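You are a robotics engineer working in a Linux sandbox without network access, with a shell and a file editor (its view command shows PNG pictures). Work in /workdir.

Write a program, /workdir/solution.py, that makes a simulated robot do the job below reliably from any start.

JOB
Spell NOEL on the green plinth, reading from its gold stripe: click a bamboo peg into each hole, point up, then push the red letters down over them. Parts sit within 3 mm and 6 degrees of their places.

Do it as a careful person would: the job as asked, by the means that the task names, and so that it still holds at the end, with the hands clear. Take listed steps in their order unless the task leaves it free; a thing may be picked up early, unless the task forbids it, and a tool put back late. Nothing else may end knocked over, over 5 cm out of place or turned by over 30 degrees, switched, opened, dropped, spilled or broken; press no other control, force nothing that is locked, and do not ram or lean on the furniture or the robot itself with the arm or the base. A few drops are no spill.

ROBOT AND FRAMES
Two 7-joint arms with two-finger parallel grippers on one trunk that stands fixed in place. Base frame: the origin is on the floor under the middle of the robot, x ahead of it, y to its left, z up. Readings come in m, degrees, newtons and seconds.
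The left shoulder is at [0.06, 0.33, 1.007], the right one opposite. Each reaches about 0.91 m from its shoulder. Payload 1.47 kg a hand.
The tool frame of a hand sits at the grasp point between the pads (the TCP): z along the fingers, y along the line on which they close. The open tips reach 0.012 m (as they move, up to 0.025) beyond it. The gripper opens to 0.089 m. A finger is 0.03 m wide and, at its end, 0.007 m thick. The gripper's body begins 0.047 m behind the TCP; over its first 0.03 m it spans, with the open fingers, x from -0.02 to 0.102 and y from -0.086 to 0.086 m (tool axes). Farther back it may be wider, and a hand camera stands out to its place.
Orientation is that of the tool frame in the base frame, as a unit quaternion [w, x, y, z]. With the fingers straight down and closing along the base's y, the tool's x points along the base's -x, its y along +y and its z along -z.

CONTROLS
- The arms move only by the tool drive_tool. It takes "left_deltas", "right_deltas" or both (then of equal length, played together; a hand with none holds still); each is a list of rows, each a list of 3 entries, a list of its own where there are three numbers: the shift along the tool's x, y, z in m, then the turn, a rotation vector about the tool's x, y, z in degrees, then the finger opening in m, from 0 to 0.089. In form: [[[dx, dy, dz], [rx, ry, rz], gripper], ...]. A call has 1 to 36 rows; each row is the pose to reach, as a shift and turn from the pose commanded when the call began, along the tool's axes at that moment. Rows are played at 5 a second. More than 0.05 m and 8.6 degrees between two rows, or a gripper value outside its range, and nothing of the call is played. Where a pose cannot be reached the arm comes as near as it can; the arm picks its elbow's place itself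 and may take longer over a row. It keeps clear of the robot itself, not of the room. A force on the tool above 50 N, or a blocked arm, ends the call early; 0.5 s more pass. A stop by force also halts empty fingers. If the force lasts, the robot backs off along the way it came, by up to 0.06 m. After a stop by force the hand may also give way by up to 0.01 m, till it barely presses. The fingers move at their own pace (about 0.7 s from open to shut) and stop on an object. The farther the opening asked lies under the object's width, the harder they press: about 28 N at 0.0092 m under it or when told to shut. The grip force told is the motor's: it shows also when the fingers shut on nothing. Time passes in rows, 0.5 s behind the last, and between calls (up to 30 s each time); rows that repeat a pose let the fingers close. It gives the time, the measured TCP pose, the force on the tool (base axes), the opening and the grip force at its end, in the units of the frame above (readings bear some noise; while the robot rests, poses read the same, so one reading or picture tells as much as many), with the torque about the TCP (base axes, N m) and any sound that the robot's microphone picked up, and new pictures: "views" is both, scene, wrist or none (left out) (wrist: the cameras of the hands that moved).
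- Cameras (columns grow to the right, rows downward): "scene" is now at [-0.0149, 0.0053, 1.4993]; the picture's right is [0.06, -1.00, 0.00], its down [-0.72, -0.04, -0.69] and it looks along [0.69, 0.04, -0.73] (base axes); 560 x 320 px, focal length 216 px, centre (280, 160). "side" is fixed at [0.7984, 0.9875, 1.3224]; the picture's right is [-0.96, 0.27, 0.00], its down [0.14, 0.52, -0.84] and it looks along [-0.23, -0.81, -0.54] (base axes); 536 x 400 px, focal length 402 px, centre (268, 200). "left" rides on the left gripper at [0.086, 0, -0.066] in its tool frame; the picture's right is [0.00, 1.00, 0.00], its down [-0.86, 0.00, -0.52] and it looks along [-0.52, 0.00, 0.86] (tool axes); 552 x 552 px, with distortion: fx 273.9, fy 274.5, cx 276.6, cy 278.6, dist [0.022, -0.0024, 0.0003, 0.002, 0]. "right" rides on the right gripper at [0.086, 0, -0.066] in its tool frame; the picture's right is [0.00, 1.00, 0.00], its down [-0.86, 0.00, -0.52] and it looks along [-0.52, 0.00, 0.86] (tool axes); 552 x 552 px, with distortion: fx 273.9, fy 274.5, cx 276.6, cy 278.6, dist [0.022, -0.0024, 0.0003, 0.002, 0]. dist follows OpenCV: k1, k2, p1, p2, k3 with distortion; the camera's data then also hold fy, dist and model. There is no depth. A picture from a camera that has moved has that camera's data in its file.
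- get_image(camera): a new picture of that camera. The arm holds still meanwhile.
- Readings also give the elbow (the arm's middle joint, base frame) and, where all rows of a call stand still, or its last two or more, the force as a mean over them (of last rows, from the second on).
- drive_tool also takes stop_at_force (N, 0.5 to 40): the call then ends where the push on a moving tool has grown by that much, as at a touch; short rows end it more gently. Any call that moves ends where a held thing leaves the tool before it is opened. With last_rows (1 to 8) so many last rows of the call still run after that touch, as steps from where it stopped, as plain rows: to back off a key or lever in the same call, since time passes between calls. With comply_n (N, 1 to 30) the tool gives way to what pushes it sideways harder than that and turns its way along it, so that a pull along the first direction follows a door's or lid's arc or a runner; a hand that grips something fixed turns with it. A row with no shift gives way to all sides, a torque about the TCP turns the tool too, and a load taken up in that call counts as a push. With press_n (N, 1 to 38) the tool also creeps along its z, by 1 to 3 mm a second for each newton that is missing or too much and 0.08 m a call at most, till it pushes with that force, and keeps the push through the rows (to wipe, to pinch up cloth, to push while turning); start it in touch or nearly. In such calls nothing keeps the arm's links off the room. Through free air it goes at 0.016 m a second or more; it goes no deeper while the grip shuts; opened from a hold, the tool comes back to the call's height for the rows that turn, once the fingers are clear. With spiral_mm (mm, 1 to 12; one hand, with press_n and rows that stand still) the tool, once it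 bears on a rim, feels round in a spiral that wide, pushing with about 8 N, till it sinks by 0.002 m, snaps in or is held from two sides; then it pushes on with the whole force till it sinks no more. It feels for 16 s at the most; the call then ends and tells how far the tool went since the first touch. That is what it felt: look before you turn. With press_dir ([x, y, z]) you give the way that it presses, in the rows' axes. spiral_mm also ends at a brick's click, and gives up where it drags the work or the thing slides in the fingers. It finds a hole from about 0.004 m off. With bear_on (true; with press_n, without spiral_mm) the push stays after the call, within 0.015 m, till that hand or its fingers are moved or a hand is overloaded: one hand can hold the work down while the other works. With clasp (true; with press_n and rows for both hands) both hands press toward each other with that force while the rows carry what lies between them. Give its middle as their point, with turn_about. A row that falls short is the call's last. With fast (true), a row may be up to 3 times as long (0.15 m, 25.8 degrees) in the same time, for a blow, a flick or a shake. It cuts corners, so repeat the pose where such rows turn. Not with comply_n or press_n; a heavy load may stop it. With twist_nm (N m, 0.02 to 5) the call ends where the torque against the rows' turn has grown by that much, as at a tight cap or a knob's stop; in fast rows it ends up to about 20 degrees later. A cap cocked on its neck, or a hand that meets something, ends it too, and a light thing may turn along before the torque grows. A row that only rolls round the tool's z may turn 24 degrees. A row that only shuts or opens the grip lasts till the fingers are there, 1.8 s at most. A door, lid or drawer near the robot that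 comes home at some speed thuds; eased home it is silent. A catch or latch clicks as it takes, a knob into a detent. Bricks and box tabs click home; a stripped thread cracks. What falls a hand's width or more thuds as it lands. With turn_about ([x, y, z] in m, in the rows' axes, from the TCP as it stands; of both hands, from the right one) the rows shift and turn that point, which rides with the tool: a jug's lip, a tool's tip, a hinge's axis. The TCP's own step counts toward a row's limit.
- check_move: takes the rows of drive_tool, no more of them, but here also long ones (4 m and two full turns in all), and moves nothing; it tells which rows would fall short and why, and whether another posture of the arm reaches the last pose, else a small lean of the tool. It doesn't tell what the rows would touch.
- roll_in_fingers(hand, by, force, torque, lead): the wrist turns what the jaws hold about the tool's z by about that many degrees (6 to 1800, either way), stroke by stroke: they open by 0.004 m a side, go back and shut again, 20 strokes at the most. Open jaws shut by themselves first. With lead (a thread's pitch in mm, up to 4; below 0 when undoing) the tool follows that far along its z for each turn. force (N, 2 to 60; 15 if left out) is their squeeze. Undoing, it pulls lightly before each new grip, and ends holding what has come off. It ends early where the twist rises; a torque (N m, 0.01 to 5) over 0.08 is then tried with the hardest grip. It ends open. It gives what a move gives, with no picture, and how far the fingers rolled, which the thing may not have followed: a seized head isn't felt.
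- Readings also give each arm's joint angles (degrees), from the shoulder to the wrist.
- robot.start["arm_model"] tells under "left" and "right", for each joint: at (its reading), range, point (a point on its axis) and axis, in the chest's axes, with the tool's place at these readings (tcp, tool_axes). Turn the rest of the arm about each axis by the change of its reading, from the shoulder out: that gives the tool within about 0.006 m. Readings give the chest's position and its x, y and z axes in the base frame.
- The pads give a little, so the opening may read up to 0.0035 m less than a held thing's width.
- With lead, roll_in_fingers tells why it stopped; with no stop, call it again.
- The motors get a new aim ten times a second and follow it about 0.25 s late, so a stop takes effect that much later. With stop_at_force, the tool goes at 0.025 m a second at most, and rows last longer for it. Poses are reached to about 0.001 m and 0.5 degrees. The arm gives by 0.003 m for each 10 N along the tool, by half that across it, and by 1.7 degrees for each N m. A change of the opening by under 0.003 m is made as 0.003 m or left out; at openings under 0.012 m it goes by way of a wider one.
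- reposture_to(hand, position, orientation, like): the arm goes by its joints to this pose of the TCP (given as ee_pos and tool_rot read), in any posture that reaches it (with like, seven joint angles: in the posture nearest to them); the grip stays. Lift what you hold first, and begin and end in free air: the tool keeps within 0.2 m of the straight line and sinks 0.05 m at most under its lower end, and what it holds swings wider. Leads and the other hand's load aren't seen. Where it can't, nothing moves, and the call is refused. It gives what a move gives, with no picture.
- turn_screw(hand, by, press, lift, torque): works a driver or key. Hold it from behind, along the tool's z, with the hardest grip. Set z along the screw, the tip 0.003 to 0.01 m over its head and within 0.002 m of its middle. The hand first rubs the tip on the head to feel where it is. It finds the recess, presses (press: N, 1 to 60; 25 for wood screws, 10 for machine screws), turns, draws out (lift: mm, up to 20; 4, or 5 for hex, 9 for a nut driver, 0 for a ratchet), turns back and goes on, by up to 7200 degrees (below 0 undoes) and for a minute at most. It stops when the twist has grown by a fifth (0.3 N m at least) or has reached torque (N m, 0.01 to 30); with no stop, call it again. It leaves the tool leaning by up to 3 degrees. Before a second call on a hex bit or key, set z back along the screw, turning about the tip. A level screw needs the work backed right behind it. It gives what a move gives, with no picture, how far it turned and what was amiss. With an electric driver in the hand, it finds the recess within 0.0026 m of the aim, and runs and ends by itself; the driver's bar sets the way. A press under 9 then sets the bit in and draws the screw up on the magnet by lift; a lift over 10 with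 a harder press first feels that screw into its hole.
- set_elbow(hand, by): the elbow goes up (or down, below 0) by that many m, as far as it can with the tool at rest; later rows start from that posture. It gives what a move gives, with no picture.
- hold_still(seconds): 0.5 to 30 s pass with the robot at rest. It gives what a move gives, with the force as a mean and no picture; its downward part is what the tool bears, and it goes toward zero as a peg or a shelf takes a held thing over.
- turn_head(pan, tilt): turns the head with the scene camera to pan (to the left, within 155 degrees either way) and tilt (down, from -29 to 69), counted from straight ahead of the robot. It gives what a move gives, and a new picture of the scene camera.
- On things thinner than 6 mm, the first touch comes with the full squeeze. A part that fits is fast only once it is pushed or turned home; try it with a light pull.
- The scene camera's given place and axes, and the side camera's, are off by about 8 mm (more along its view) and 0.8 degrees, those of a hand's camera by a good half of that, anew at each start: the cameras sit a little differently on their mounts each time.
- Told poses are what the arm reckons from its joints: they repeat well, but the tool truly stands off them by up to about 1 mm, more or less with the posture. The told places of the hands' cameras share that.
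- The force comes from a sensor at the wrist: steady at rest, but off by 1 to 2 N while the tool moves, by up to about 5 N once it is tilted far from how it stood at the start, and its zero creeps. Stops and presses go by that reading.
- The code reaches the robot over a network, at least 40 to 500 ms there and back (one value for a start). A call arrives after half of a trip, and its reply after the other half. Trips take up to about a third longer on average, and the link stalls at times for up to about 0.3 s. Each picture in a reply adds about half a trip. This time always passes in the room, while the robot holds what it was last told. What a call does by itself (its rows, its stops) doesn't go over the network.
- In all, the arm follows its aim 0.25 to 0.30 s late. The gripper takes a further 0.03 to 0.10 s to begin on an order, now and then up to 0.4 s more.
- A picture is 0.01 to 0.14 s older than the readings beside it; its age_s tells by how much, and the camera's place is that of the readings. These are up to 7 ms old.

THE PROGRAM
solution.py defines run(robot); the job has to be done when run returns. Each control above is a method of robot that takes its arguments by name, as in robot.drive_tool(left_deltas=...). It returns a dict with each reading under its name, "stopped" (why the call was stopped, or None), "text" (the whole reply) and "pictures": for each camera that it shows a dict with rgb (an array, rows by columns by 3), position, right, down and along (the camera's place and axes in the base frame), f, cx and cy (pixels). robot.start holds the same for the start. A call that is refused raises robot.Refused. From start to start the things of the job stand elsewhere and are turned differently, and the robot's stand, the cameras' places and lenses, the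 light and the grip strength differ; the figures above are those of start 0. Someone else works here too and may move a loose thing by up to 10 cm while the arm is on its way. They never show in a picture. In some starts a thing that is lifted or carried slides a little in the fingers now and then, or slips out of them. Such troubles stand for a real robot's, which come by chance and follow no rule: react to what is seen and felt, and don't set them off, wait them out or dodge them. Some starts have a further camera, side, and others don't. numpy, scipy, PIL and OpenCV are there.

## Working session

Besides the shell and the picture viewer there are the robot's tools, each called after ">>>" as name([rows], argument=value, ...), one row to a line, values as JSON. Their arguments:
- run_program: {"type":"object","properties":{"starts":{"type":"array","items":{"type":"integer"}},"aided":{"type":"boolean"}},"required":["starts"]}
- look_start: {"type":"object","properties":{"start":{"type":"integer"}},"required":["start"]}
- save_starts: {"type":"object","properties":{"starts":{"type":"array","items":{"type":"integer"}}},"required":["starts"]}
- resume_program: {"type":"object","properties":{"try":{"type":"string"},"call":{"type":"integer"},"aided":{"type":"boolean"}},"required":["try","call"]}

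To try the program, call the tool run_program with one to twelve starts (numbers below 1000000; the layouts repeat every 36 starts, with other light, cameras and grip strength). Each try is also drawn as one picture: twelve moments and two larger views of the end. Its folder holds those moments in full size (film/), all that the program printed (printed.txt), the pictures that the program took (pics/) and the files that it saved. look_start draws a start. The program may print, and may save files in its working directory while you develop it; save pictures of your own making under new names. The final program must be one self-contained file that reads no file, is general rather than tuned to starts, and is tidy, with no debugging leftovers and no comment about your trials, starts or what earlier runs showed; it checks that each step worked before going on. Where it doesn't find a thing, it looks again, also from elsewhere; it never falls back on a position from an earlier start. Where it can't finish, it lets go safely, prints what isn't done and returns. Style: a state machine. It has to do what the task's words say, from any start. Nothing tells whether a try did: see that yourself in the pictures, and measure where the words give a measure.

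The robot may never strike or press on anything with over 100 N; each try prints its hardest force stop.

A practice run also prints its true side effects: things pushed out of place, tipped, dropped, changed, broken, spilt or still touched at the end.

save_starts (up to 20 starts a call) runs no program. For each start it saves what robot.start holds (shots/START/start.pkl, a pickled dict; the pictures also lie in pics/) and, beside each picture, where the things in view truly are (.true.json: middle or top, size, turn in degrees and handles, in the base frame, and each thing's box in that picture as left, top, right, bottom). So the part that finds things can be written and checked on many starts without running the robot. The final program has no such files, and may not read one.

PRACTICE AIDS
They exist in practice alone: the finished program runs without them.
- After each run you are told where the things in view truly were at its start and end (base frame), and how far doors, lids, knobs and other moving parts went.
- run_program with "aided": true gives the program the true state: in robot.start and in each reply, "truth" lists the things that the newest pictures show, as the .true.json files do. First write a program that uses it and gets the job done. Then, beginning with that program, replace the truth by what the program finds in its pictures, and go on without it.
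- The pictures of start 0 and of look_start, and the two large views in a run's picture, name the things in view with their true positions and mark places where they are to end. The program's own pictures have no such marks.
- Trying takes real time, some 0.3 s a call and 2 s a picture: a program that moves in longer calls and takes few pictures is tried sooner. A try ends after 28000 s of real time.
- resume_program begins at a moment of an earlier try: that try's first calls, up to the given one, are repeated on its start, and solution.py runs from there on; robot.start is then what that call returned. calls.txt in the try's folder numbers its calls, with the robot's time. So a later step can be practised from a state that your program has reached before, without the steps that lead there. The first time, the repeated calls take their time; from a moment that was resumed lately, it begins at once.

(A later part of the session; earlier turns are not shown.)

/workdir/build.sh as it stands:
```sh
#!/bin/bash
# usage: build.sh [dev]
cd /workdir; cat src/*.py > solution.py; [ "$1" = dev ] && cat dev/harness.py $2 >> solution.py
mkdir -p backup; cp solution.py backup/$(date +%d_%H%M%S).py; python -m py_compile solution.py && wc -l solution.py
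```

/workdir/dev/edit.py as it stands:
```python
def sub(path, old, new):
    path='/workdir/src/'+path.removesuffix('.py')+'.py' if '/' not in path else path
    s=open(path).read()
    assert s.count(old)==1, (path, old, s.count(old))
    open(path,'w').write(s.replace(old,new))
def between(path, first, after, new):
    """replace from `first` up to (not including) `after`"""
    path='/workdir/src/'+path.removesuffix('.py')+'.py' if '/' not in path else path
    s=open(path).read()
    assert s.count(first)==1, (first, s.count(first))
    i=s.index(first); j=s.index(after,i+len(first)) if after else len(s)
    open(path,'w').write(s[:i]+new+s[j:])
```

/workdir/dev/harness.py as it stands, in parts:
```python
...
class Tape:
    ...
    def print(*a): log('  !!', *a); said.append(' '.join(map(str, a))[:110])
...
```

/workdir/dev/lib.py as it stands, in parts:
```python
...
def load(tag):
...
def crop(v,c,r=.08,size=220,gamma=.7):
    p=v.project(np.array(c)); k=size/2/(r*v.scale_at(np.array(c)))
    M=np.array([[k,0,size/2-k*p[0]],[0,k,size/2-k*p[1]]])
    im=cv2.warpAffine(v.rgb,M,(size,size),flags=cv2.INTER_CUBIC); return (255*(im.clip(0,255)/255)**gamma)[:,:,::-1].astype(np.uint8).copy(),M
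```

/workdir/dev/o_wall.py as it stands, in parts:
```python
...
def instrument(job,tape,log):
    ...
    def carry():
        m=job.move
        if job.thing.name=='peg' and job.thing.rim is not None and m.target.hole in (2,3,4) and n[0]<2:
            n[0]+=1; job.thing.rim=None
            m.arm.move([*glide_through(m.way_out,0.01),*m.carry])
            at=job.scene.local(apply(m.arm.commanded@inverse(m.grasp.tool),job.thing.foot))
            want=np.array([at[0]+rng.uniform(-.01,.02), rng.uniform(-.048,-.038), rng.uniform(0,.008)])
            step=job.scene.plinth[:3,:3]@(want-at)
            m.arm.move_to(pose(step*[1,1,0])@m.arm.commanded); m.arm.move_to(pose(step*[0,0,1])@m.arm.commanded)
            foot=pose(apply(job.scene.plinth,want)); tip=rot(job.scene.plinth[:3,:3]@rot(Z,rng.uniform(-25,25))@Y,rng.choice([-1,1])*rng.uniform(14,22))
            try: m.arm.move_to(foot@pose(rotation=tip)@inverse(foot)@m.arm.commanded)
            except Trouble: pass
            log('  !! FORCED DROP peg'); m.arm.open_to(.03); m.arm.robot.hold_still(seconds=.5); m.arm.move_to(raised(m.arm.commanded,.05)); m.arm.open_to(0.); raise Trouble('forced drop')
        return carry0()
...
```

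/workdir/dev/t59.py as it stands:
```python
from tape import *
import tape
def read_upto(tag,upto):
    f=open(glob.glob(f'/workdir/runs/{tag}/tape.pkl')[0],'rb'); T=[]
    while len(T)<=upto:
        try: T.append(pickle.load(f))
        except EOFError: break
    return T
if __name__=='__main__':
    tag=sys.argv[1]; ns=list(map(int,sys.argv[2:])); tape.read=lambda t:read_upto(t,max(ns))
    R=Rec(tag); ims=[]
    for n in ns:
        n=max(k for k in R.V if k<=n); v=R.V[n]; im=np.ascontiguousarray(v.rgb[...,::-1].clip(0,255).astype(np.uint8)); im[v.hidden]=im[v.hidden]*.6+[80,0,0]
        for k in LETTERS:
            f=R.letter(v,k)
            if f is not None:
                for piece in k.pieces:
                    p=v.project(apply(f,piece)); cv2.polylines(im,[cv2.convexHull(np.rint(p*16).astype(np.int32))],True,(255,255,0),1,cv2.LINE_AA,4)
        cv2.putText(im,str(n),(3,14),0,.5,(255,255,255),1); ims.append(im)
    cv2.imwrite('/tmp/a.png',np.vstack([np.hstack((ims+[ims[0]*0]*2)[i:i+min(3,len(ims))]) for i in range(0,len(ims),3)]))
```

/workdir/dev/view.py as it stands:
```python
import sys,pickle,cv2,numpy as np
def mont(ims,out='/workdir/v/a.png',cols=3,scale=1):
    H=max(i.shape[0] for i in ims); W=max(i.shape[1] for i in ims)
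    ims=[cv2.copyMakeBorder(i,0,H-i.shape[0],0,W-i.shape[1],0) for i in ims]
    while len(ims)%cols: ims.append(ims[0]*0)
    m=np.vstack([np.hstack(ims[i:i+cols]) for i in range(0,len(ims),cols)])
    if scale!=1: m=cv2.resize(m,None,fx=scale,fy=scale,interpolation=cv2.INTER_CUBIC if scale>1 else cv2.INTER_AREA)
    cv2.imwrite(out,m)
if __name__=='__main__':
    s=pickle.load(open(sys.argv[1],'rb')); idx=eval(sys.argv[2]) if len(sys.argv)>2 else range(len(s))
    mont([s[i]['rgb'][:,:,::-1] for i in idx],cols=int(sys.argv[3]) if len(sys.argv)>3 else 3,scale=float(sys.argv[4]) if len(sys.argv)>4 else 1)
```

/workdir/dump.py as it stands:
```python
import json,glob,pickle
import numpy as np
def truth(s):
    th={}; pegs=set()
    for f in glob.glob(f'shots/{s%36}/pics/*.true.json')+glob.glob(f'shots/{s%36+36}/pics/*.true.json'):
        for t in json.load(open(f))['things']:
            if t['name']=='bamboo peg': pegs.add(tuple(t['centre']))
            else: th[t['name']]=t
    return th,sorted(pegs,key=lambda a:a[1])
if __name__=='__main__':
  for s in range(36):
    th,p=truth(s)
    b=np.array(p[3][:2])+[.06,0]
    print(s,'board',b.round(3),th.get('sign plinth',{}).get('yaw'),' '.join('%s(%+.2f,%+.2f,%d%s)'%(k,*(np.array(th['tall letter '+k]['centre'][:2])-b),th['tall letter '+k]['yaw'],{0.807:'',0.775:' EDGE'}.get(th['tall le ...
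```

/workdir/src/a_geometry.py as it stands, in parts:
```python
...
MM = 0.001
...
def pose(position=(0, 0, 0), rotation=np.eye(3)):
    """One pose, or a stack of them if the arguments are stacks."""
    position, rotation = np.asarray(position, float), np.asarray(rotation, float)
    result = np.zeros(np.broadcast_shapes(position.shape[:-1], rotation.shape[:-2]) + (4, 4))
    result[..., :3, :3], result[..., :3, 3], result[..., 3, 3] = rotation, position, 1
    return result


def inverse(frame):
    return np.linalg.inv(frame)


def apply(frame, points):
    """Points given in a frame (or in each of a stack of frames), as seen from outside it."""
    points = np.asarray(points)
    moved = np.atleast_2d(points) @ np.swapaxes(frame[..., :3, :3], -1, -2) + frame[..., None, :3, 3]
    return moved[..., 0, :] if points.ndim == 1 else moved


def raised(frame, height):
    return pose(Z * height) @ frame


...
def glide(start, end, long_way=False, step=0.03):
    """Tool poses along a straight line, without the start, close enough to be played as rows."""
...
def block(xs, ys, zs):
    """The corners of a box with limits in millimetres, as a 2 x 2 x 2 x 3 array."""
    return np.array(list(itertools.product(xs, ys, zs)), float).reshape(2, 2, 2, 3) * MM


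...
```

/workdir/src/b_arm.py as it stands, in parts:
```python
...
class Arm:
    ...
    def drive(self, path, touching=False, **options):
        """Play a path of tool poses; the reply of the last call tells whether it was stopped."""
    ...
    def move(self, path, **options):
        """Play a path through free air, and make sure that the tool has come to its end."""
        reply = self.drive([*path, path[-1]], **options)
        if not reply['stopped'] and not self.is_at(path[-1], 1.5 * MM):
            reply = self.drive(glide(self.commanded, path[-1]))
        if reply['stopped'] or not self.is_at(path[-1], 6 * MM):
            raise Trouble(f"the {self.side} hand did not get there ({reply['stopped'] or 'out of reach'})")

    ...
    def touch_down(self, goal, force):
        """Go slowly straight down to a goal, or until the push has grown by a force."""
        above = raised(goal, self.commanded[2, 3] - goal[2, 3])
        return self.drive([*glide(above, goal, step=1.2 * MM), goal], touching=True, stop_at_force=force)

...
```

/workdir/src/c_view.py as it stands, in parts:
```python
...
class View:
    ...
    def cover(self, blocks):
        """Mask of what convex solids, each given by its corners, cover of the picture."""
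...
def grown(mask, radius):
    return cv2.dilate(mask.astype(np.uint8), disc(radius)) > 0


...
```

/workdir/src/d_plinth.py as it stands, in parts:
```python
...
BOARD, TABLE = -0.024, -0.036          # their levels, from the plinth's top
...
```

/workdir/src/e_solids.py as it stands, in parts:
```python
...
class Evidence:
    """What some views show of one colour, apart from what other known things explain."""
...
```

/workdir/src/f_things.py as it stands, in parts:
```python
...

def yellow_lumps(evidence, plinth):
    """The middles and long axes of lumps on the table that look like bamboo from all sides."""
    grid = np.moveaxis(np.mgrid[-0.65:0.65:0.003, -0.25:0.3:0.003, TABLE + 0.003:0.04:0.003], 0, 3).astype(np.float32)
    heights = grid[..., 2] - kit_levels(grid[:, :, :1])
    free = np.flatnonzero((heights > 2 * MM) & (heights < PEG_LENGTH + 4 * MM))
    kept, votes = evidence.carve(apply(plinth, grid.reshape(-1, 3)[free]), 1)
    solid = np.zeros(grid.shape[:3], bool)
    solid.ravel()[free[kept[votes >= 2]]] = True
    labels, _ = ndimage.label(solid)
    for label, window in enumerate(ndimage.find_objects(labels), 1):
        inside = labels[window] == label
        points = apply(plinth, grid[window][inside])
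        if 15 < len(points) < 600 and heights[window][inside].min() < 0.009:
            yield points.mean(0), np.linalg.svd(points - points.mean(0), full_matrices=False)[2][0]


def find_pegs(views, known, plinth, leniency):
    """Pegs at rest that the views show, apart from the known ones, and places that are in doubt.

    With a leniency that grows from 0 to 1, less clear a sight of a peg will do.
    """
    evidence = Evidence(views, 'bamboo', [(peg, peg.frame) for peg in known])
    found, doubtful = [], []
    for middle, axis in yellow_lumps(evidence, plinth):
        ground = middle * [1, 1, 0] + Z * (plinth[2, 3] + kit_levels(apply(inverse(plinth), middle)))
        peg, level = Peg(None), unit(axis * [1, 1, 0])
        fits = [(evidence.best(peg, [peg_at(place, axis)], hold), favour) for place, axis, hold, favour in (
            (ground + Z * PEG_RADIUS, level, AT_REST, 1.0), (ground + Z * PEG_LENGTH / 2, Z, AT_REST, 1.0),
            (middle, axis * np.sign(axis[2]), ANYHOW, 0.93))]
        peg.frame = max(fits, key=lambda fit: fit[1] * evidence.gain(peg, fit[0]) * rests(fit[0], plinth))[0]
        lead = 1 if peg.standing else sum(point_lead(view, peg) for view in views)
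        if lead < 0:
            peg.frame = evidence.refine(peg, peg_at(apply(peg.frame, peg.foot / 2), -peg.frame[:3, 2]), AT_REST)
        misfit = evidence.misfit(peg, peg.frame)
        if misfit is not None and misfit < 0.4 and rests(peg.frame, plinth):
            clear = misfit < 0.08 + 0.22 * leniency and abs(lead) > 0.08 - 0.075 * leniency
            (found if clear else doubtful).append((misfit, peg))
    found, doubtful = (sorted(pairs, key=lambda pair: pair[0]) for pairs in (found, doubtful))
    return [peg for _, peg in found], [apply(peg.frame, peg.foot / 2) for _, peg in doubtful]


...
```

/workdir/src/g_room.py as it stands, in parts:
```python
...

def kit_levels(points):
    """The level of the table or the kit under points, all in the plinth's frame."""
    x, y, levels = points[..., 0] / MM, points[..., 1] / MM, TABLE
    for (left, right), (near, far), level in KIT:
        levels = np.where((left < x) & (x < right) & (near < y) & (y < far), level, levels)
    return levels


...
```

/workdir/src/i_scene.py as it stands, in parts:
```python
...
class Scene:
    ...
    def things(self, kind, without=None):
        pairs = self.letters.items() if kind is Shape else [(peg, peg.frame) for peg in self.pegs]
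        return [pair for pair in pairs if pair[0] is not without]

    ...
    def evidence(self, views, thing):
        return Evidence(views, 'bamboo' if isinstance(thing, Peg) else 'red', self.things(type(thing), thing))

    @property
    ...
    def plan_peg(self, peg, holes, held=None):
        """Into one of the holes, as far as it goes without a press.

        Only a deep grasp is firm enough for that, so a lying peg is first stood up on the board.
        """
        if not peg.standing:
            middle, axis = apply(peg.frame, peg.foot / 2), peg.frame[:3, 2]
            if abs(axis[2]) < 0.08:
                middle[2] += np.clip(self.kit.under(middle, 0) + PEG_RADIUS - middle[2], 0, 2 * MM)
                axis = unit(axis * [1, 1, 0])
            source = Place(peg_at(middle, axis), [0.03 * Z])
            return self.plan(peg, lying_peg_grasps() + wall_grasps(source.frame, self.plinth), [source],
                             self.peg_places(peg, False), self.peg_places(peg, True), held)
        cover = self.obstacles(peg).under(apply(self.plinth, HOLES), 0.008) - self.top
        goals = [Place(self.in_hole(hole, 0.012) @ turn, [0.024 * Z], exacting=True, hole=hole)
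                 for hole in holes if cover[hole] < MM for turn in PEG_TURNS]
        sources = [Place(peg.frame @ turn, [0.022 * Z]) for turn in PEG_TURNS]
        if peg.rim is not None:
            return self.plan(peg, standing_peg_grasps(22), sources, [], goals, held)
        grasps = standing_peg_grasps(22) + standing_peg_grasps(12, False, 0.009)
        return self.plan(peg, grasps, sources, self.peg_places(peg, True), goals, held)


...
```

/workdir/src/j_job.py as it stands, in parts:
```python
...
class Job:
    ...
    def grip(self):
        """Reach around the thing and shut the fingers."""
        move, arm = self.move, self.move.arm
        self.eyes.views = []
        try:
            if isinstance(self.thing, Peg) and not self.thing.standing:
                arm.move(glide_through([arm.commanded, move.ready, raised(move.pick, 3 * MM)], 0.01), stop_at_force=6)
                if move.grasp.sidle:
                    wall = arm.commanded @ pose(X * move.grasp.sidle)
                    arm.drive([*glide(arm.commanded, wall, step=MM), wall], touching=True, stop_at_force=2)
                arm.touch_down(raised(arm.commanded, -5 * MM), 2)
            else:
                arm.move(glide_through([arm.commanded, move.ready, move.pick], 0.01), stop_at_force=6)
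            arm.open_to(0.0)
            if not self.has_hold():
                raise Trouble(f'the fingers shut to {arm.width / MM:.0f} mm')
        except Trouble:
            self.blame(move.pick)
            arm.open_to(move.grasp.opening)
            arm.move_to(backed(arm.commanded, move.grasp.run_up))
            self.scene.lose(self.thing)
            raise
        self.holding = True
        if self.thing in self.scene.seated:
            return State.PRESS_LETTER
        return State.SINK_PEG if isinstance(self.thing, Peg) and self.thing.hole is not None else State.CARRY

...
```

```bash
cd /workdir/dev && cat t69.py t71.py lib.py | head -120; ls ../eps | wc -l; ls ../eps | grep 036
```

```text
# crops round the loose peg in the search views of a run: t69.py TAG first_call count
from t59 import *
tag,first,count=sys.argv[1],int(sys.argv[2]),int(sys.argv[3])
tape.read=lambda t:read_upto(t,first+count*6)
R=Rec(tag); ims=[];ch=[]; c=None
for n,v in R.V.items():
    if n<first: continue
    for t in v.truth:
        if t['name']=='bamboo peg':
            l=apply(inverse(R.P),np.array(t['centre']))
            if abs(l[1])>.004 and abs(l[1]+.12)>.004: c=np.array(t['centre'])
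    if c is not None and len(ims)<count and v.sees(c[None]).all():
        ims.append(np.vstack([tile(v,c,.035,size=170),tile(v,c,.035,chan='bamboo',size=170)]))
ims+=[ims[0]*0]*9
cv2.imwrite(sys.argv[4] if len(sys.argv)>4 else '/tmp/a.png',np.hstack(ims[:count]))
# cut peg search episodes out of the tapes
from t59 import *
import re,copy
for d in sorted(glob.glob('/workdir/runs/0[23]*')):
    tag=os.path.basename(d)
    if tag<sys.argv[1] or not os.path.exists(d+'/tape.pkl') or tag[:3] in('033','034'): continue
    st=[(int(m[1]),m[2]) for l in open(d+'/log.txt') if (m:=re.match(r'\d+s \[(\d+)\] (\w+)',l))]
    eps=[];cur=[]
    for n,s in st:
        if s=='FIND_PEGS': cur.append(n)
        elif s!='CHOOSE' and cur: eps.append(cur); cur=[]
    eps=[e[:6] for e in eps if len(e)>1][:3]
    if not eps: continue
    tape.read=lambda t:read_upto(t,max(e[-1] for e in eps)+1)
    R=Rec(tag)
    for e in eps:
        V=[v for n,v in R.V.items() if e[0]<n<=e[-1]]; pegs=[]
        for v in V:
            for t in v.truth:
                if t['name']=='bamboo peg' and all(np.linalg.norm(np.subtract(t['centre'],p['centre']))>.004 for p in pegs): pegs.append(t)
        out=[]
        for v in V:
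            w=copy.copy(v); w.__dict__={k:x for k,x in v.__dict__.items() if k not in('hidden','red','bamboo','pale','green','wood','yellow')}; w.rgb=np.float16(v.rgb); out.append(w)
        for a in R.arms: a.readings={}
        pickle.dump(dict(P=R.P,V=out,pegs=pegs,rounds=e),open(f'/workdir/eps/{tag}_{e[0]}.pkl','wb'))
    print(tag,[len(e) for e in eps],flush=True)
import glob,sys,os,pickle,time
sys.path.insert(0,'/workdir'); sys.path.insert(0,'/workdir/dev')
for _f in sorted(glob.glob('/workdir/src/*.py')): exec(compile(open(_f).read(),_f,'exec'))
from view import mont
os.chdir('/workdir')
from dump import truth
def start(s): return pickle.load(open(f'/workdir/shots/{s}/start.pkl','rb'))
def true_plinth(s):
    th,p=truth(s); return pose([p[3][0]+.12,p[3][1],.776],rot(Z,-90))
def load(tag):
    d=pickle.load(open(glob.glob(f'runs/{tag}*/shots.pkl')[0],'rb')); V=[]
    arms=None
    for s in d['shots']:
        if arms is None:
            rd=dict(s['rd']); arms={h:Arm(None,rd,h) for h in('left','right')}
            for h in arms: arms[h].mount_error=d['mounts'][h]
        rd.update(s['rd']); v=View(s['pic'],list(arms.values()),arms.get(s['cam'])); v.tag=s['tag']; V.append(v)
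    return d,V
SETS=['012_start0']+['013_start%d'%s for s in(46,49,57,58,61,68)]
def crop(v,c,r=.08,size=220,gamma=.7):
    p=v.project(np.array(c)); k=size/2/(r*v.scale_at(np.array(c)))
    M=np.array([[k,0,size/2-k*p[0]],[0,k,size/2-k*p[1]]])
    im=cv2.warpAffine(v.rgb,M,(size,size),flags=cv2.INTER_CUBIC); return (255*(im.clip(0,255)/255)**gamma)[:,:,::-1].astype(np.uint8).copy(),M
95
036_start14_105.pkl
036_start14_192.pkl
036_start14_215.pkl
036_start16_121.pkl
036_start16_200.pkl
036_start17_110.pkl
036_start17_137.pkl
036_start17_200.pkl
036_start1_103.pkl
036_start1_172.pkl
036_start20_108.pkl
036_start20_133.pkl
036_start20_226.pkl
036_start28_112.pkl
036_start28_181.pkl
036_start2_101.pkl
036_start2_155.pkl
036_start2_170.pkl
036_start3_165.pkl
036_start3_184.pkl
036_start3_98.pkl
036_start4_113.pkl
036_start4_181.pkl
036_start7_113.pkl
036_start7_179.pkl
036_start8_113.pkl
036_start8_198.pkl
036_start9_111.pkl
036_start9_196.pkl
```

```bash
cd /workdir/dev && cat > t75.py <<'E'
# crops for episodes: t75.py out ep1 ep2 ...
from lib import *
import lib
rows=[]
for name in sys.argv[2:]:
    E=pickle.load(open(f'/workdir/eps/{name}.pkl','rb')); P=E['P']
    for v in E['V']: v.rgb=np.float32(v.rgb)
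    for t in E['pegs']:
        l=apply(inverse(P),np.array(t['centre']))
        if t['tilt']>12: c=np.array(t['centre']); print(name,(l*1e3).round(1),t['tilt'],t.get('turn'))
    a=[];b=[]
    for v in E['V'][:9]:
        im,M=crop(v,c,.035,170); a.append(im)
        ch=cv2.warpAffine(v.bamboo,M,(170,170)); b.append(np.dstack([((ch+1)*127).astype(np.uint8)]*3))
    a+=[a[0]*0]*9; b+=[a[0]*0]*9
    rows+= [np.hstack(a[:9]),np.hstack(b[:9])]
cv2.imwrite(sys.argv[1],np.vstack(rows))
E
python3 t75.py /tmp/a.png 036_start20_133 036_start20_226 036_start3_184
```

```text
036_start20_133 [-82.1 -99.9 -21. ] 90 None
036_start20_226 [-82.1 -99.9 -21. ] 90 None
036_start3_184 [ -45.4 -101.   -21.6] 90 None
```

View /tmp/a.png

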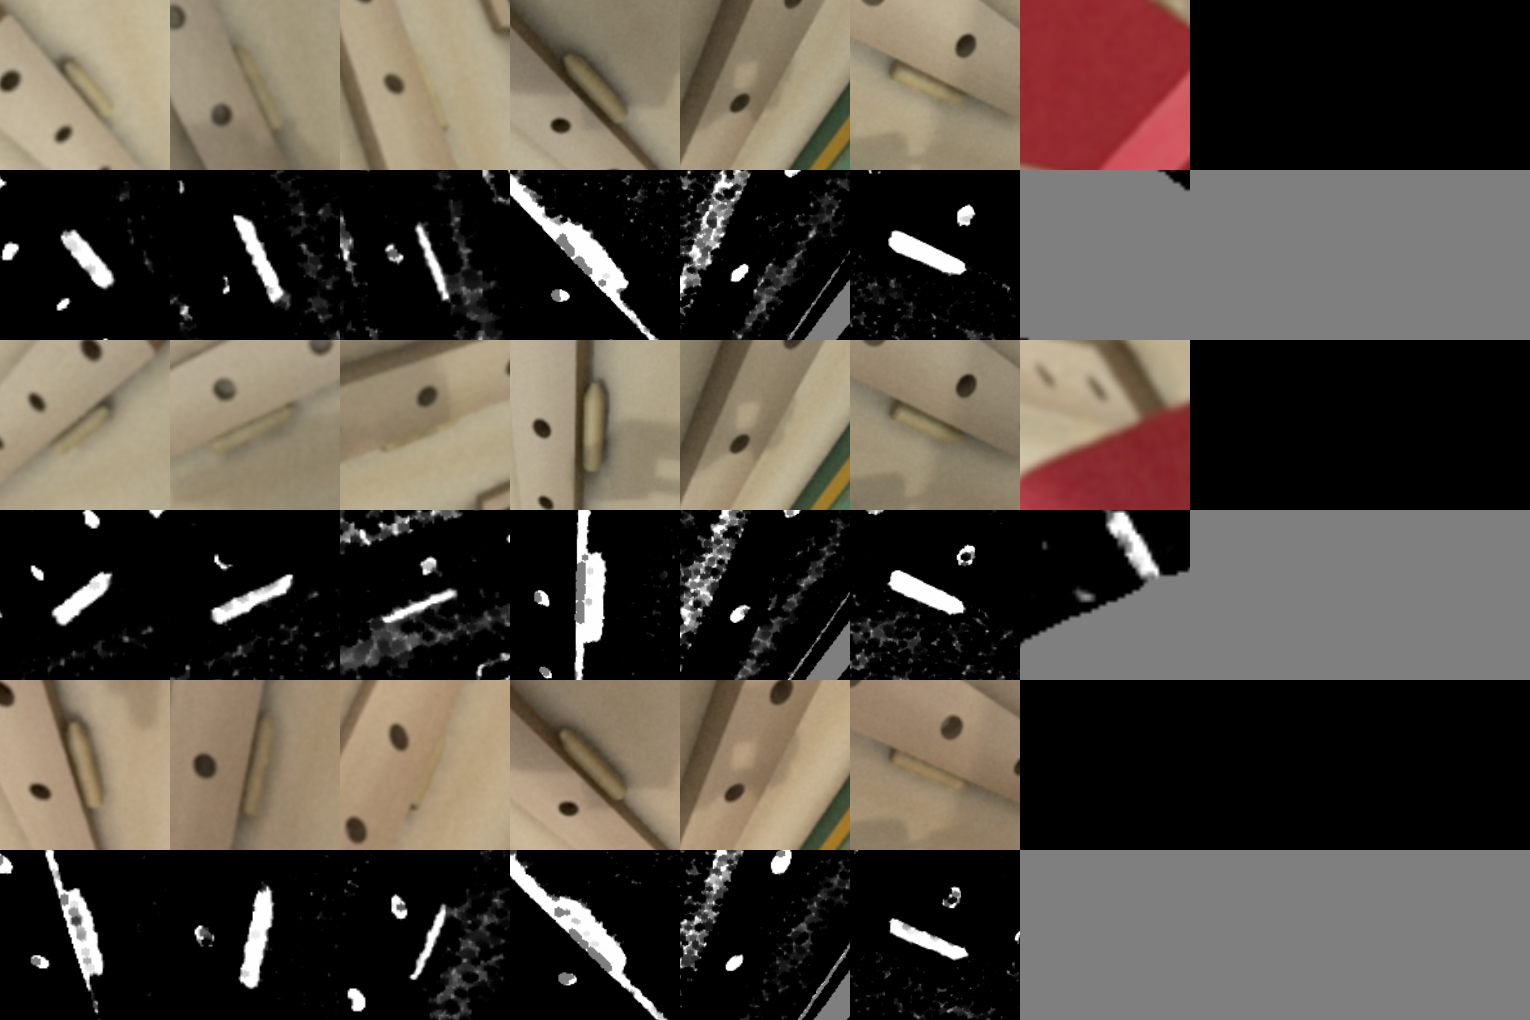

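```bash
cd /workdir/dev && cat > p.py <<'E'
from edit import *
sub('f_things.py','''def yellow_lumps(evidence, plinth):''','''def stray_evidence(views, known, plinth):
    """Evidence for a stray peg: rack and plinth may hide it, and the rack's shaded walls look like it."""
    evidence = Evidence(views, 'bamboo', known)
    for (view, image), part in itertools.product(zip(views, evidence.images), (RACK, PLINTH)):
        xs, ys, level = part
        top, base = (view.cover([apply(plinth, block(xs, ys, [z / MM] * 2))]) > 0 for z in (level, BOARD))
        image[grown(top & ~base, 2) & (image < 0)] = 0
        image[grown(base & ~top, 2) & (image > 0) & (part is RACK)] = 0
    return evidence


def yellow_lumps(evidence, plinth):''')
sub('f_things.py','''    evidence = Evidence(views, 'bamboo', [(peg, peg.frame) for peg in known])
''','''    evidence = stray_evidence(views, [(peg, peg.frame) for peg in known], plinth)
''')
between('g_room.py','KIT = [','def kit_levels','''RACK, PLINTH = ((-140, 140), (-135, -105), -0.012), ((-175, 175), (-30, 30), 0.0)
KIT = [((-370, 370), (-180, 60), BOARD), ((-187, 187), (-18, 18), -0.015),       # the board, the plinth's rails
       ((-157, -110), (-43, 43), -0.015), ((110, 157), (-43, 43), -0.015), RACK, PLINTH]


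''')
E
cat edit.py; cp -r ../src /tmp/src_before; python3 p.py; sed -n '/^RACK, PLINTH/,/^def kit_relief/p' ../src/g_room.py; time python3 t72.py '036*'
```

```text
def sub(path, old, new):
    path='/workdir/src/'+path.removesuffix('.py')+'.py' if '/' not in path else path
    s=open(path).read()
    assert s.count(old)==1, (path, old, s.count(old))
    open(path,'w').write(s.replace(old,new))
def between(path, first, after, new):
    """replace from `first` up to (not including) `after`"""
    path='/workdir/src/'+path.removesuffix('.py')+'.py' if '/' not in path else path
    s=open(path).read()
    assert s.count(first)==1, (first, s.count(first))
    i=s.index(first); j=s.index(after,i+len(first)) if after else len(s)
    open(path,'w').write(s[:i]+new+s[j:])
RACK, PLINTH = ((-140, 140), (-135, -105), -0.012), ((-175, 175), (-30, 30), 0.0)
KIT = [((-370, 370), (-180, 60), BOARD), ((-187, 187), (-18, 18), -0.015),       # the board, the plinth's rails
       ((-157, -110), (-43, 43), -0.015), ((110, 157), (-43, 43), -0.015), RACK, PLINTH]


def kit_levels(points):
    """The level of the table or the kit under points, all in the plinth's frame."""
    x, y, levels = points[..., 0] / MM, points[..., 1] / MM, TABLE
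    for (left, right), (near, far), level in KIT:
        levels = np.where((left < x) & (x < right) & (near < y) & (y < far), level, levels)
    return levels


def kit_relief(plinth):
036_14_105: 2.0mm t90/90 h-100 | 036_14_192: 1.3mm t94/90 h-99 | 036_14_215: 0.8mm t90/90 h-99 | 036_16_121: 1.3mm t90/90 h-101 | 036_16_200: 1.4mm t90/90 h-126 | 036_17_110: 1.3mm t90/90 h74 | 036_17_137: 1.0mm t90/90 h16 | 036_17_200: 0.9mm t90/90 h-83 | 036_1_103: 0.5mm t0/0 h0 | 036_1_172: 0.9mm t90/90 h-77 | 036_20_108: 1.7mm t91/90 h85 | 036_20_133: 1.4mm t90/90 h91 | 036_20_226: 1.3mm t90/90 h92 | 036_28_112: 2.2mm t0/0 h-0 | 036_28_181: 3.7mm t90/90 h139 | 036_2_101: 1.2mm t0/0 h0 | 036_2_155: 0.8mm t91/90 h-107 | 036_2_170: 0.4mm t91/90 h-107 | 036_3_165: 1.9mm t90/90 h85 | 036_3_184: 0.7mm t88/90 h90 | 036_3_98: 1.5mm t90/90 h113 | 036_4_113: 0.7mm t90/90 h147 | 036_4_181: 1.3mm t90/90 h84 | 036_7_113: 0.7mm t0/0 h-0 | 036_7_179: 0.5mm t90/90 h-103 | 036_8_113: 2.0mm t90/90 h84 | 036_8_198: 2.2mm t90/90 h79 | 036_9_111: 0.5mm t90/90 h80 | 036_9_196: 0.7mm t90/90 h-107
{'false': 0, 1: 29}
real	0m17.330s
user	0m22.814s
sys	0m1.515s
```

```bash
cd /workdir/dev && cat > p.py <<'E'
from edit import *
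sub('i_scene.py','''        return Evidence(views, 'bamboo' if isinstance(thing, Peg) else 'red', self.things(type(thing), thing))
''','''        others = self.things(type(thing), thing)
        if isinstance(thing, Shape):
            return Evidence(views, 'red', others)
        return stray_evidence(views, others, self.plinth) if thing.rim is None else Evidence(views, 'bamboo', others)
''')
sub('i_scene.py','abs(axis[2]) < 0.08','abs(axis[2]) < 0.2')
sub('j_job.py','''                if move.grasp.sidle:
                    wall = arm.commanded @ pose(X * move.grasp.sidle)
                    arm.drive([*glide(arm.commanded, wall, step=MM), wall], touching=True, stop_at_force=2)
                arm.touch_down(raised(arm.commanded, -5 * MM), 2)
''','''                arm.touch_down(raised(arm.commanded, -5 * MM), 2)
                if move.grasp.sidle:
                    start = raised(arm.commanded, 0.7 * MM)
                    wall = start @ pose(X * move.grasp.sidle)
                    arm.drive([start, *glide(start, wall, step=MM), wall], touching=True, stop_at_force=2)
''')
E
python3 p.py; sed 's/rng.uniform(-.048,-.038)/rng.uniform(-.096,-.088)/' o_wall.py > o_rack.py; cd ..; ./build.sh dev dev/o_rack.py; cd dev; time python3 t72.py '0[23][0-5,7-9]*' | tail -c 2500; time python3 t72.py '026*' | tail -c 1500
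```

```text
2624 solution.py
025_0_232:l | 025_0_247:.l 3.3mm t80/90 h-51 | 025_11_148: 1.4mm t64/66 h153 | 025_11_267: 0.2mm t0/0 h-0 | 025_15_40: 1.3mm t0/0 h0 | 025_15_78: 2.8mm t90/90 h11 | 025_16_106: 0.9mm t0/0 h-0 | 025_16_129: 1.1mm t0/0 h-0 | 025_1_96: 0.2mm t0/0 h0 | 025_2_94:. | 025_33_186:. | 025_3_40: 0.6mm t90/90 h180 | 025_6_218: 1.5mm t0/0 h0 | 025_7_137: 2.0mm t90/90 h-94 | 025_7_231: 0.4mm t90/90 h46 | 025_9_82: 4.4mm t0/6 h0 | 029_13_117: 0.8mm t0/0 h-0 | 029_21_270: 0.9mm t0/0 h0 | 029_21_328: 1.3mm t0/0 h0 | 029_34_40: 1.5mm t75/73 h10 | 029_34_58: 1.9mm t90/90 h-10 | 030_6_80: 2.6mm t0/0 h-0 | 031_11_172: 0.8mm t90/90 h63 | 031_18_222: 0.8mm t0/0 h-0 | 032_13_122: 0.5mm t0/0 h-0 | 032_13_69: 0.9mm t0/0 h-0 | 032_33_177: 1.2mm t90/90 h22 | 032_33_224: 2.1mm t0/0 h0 | 035_14_152: 2.7mm t0/0 h-0 | 035_14_75: 2.0mm t0/0 h0 | 035_16_172: 1.0mm t0/0 h-0 | 035_16_85: 0.8mm t0/0 h-0 | 035_17_272: 0.3mm t0/0 h0 | 035_17_80: 2.0mm t0/0 h-0 | 035_1_211: 1.4mm t0/0 h-0 | 035_1_76: 0.9mm t0/0 h-0 | 035_20_165: 2.2mm t0/0 h-0 | 035_20_75: 2.5mm t0/0 h-0 | 035_28_180: 2.7mm t0/0 h0 | 035_28_87: 1.8mm t0/0 h-0 | 035_2_73: 0.5mm t0/0 h0 | 035_2_91: 0.8mm t0/0 h-0 | 035_3_202: 1.9mm t0/0 h0 | 035_3_71: 1.8mm t0/0 h0 | 035_4_133: 1.6mm t0/0 h0 | 035_4_84: 1.6mm t0/0 h-0 | 035_7_153:x 1.7mm t0/0 h-0 | 035_7_82: 1.4mm t0/0 h0 | 035_8_84: 2.4mm t0/0 h0 | 035_9_276: 1.7mm t0/0 h0 | 035_9_82: 1.1mm t0/0 h0
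{'false': 0, 'none': 3, 3: 1, 1: 46, 2: 1}
026_0_225: 0.6mm t0/0 h-0 | 026_11_152: 1.5mm t0/0 h0 | 026_11_168: 0.9mm t0/0 h0 | 026_15_67: 3.7mm t0/7 h0 | 026_1_192: 1.8mm t90/90 h90 | 026_21_55: 2.3mm t0/0 h0 | 026_24_231: 1.4mm t0/0 h0 | 026_31_70: 0.6mm t90/90 h-179 | 026_34_172:l | 026_34_228: 1.9mm t0/0 h-0 | 026_3_129: 1.3mm t90/90 h-47 | 026_3_160: 1.3mm t0/0 h-0 | 026_5_74:l 0.8mm t90/90 h104 | 026_7_54: 1.3mm t0/0 h-0 | 026_9_51: 1.3mm t0/0 h-0
{'false': 0, 1: 13, 'none': 1, 2: 1}
real	0m24.960s
user	0m35.356s
sys	0m2.076s

real	0m7.542s
user	0m10.738s
sys	0m0.690s
```

```bash
cd /workdir/dev && cat > /tmp/nos.py <<'E'
def stray_evidence(views, known, plinth): return Evidence(views,'bamboo',known)
E
for p in 025_start0_232 025_start0_247 025_start2_94 025_start33_186 026_start34_172 026_start5_74 035_start7_153; do python3 t72.py $p /tmp/nos.py | head -1; done; python3 t75.py /tmp/a.png 025_start2_94 025_start33_186 035_start7_153
```

```text
025_0_232:l
025_0_247:.l 3.3mm t80/90 h-51
025_2_94:.
025_33_186:.
026_34_172: 1.7mm t20/23 h45
026_5_74:l 0.8mm t90/90 h104
035_7_153:x 1.9mm t0/0 h-0Traceback (most recent call last):
  File "/workdir/dev/t75.py", line 13, in <module>
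    im,M=crop(v,c,.035,170); a.append(im)
                ^
NameError: name 'c' is not defined
```

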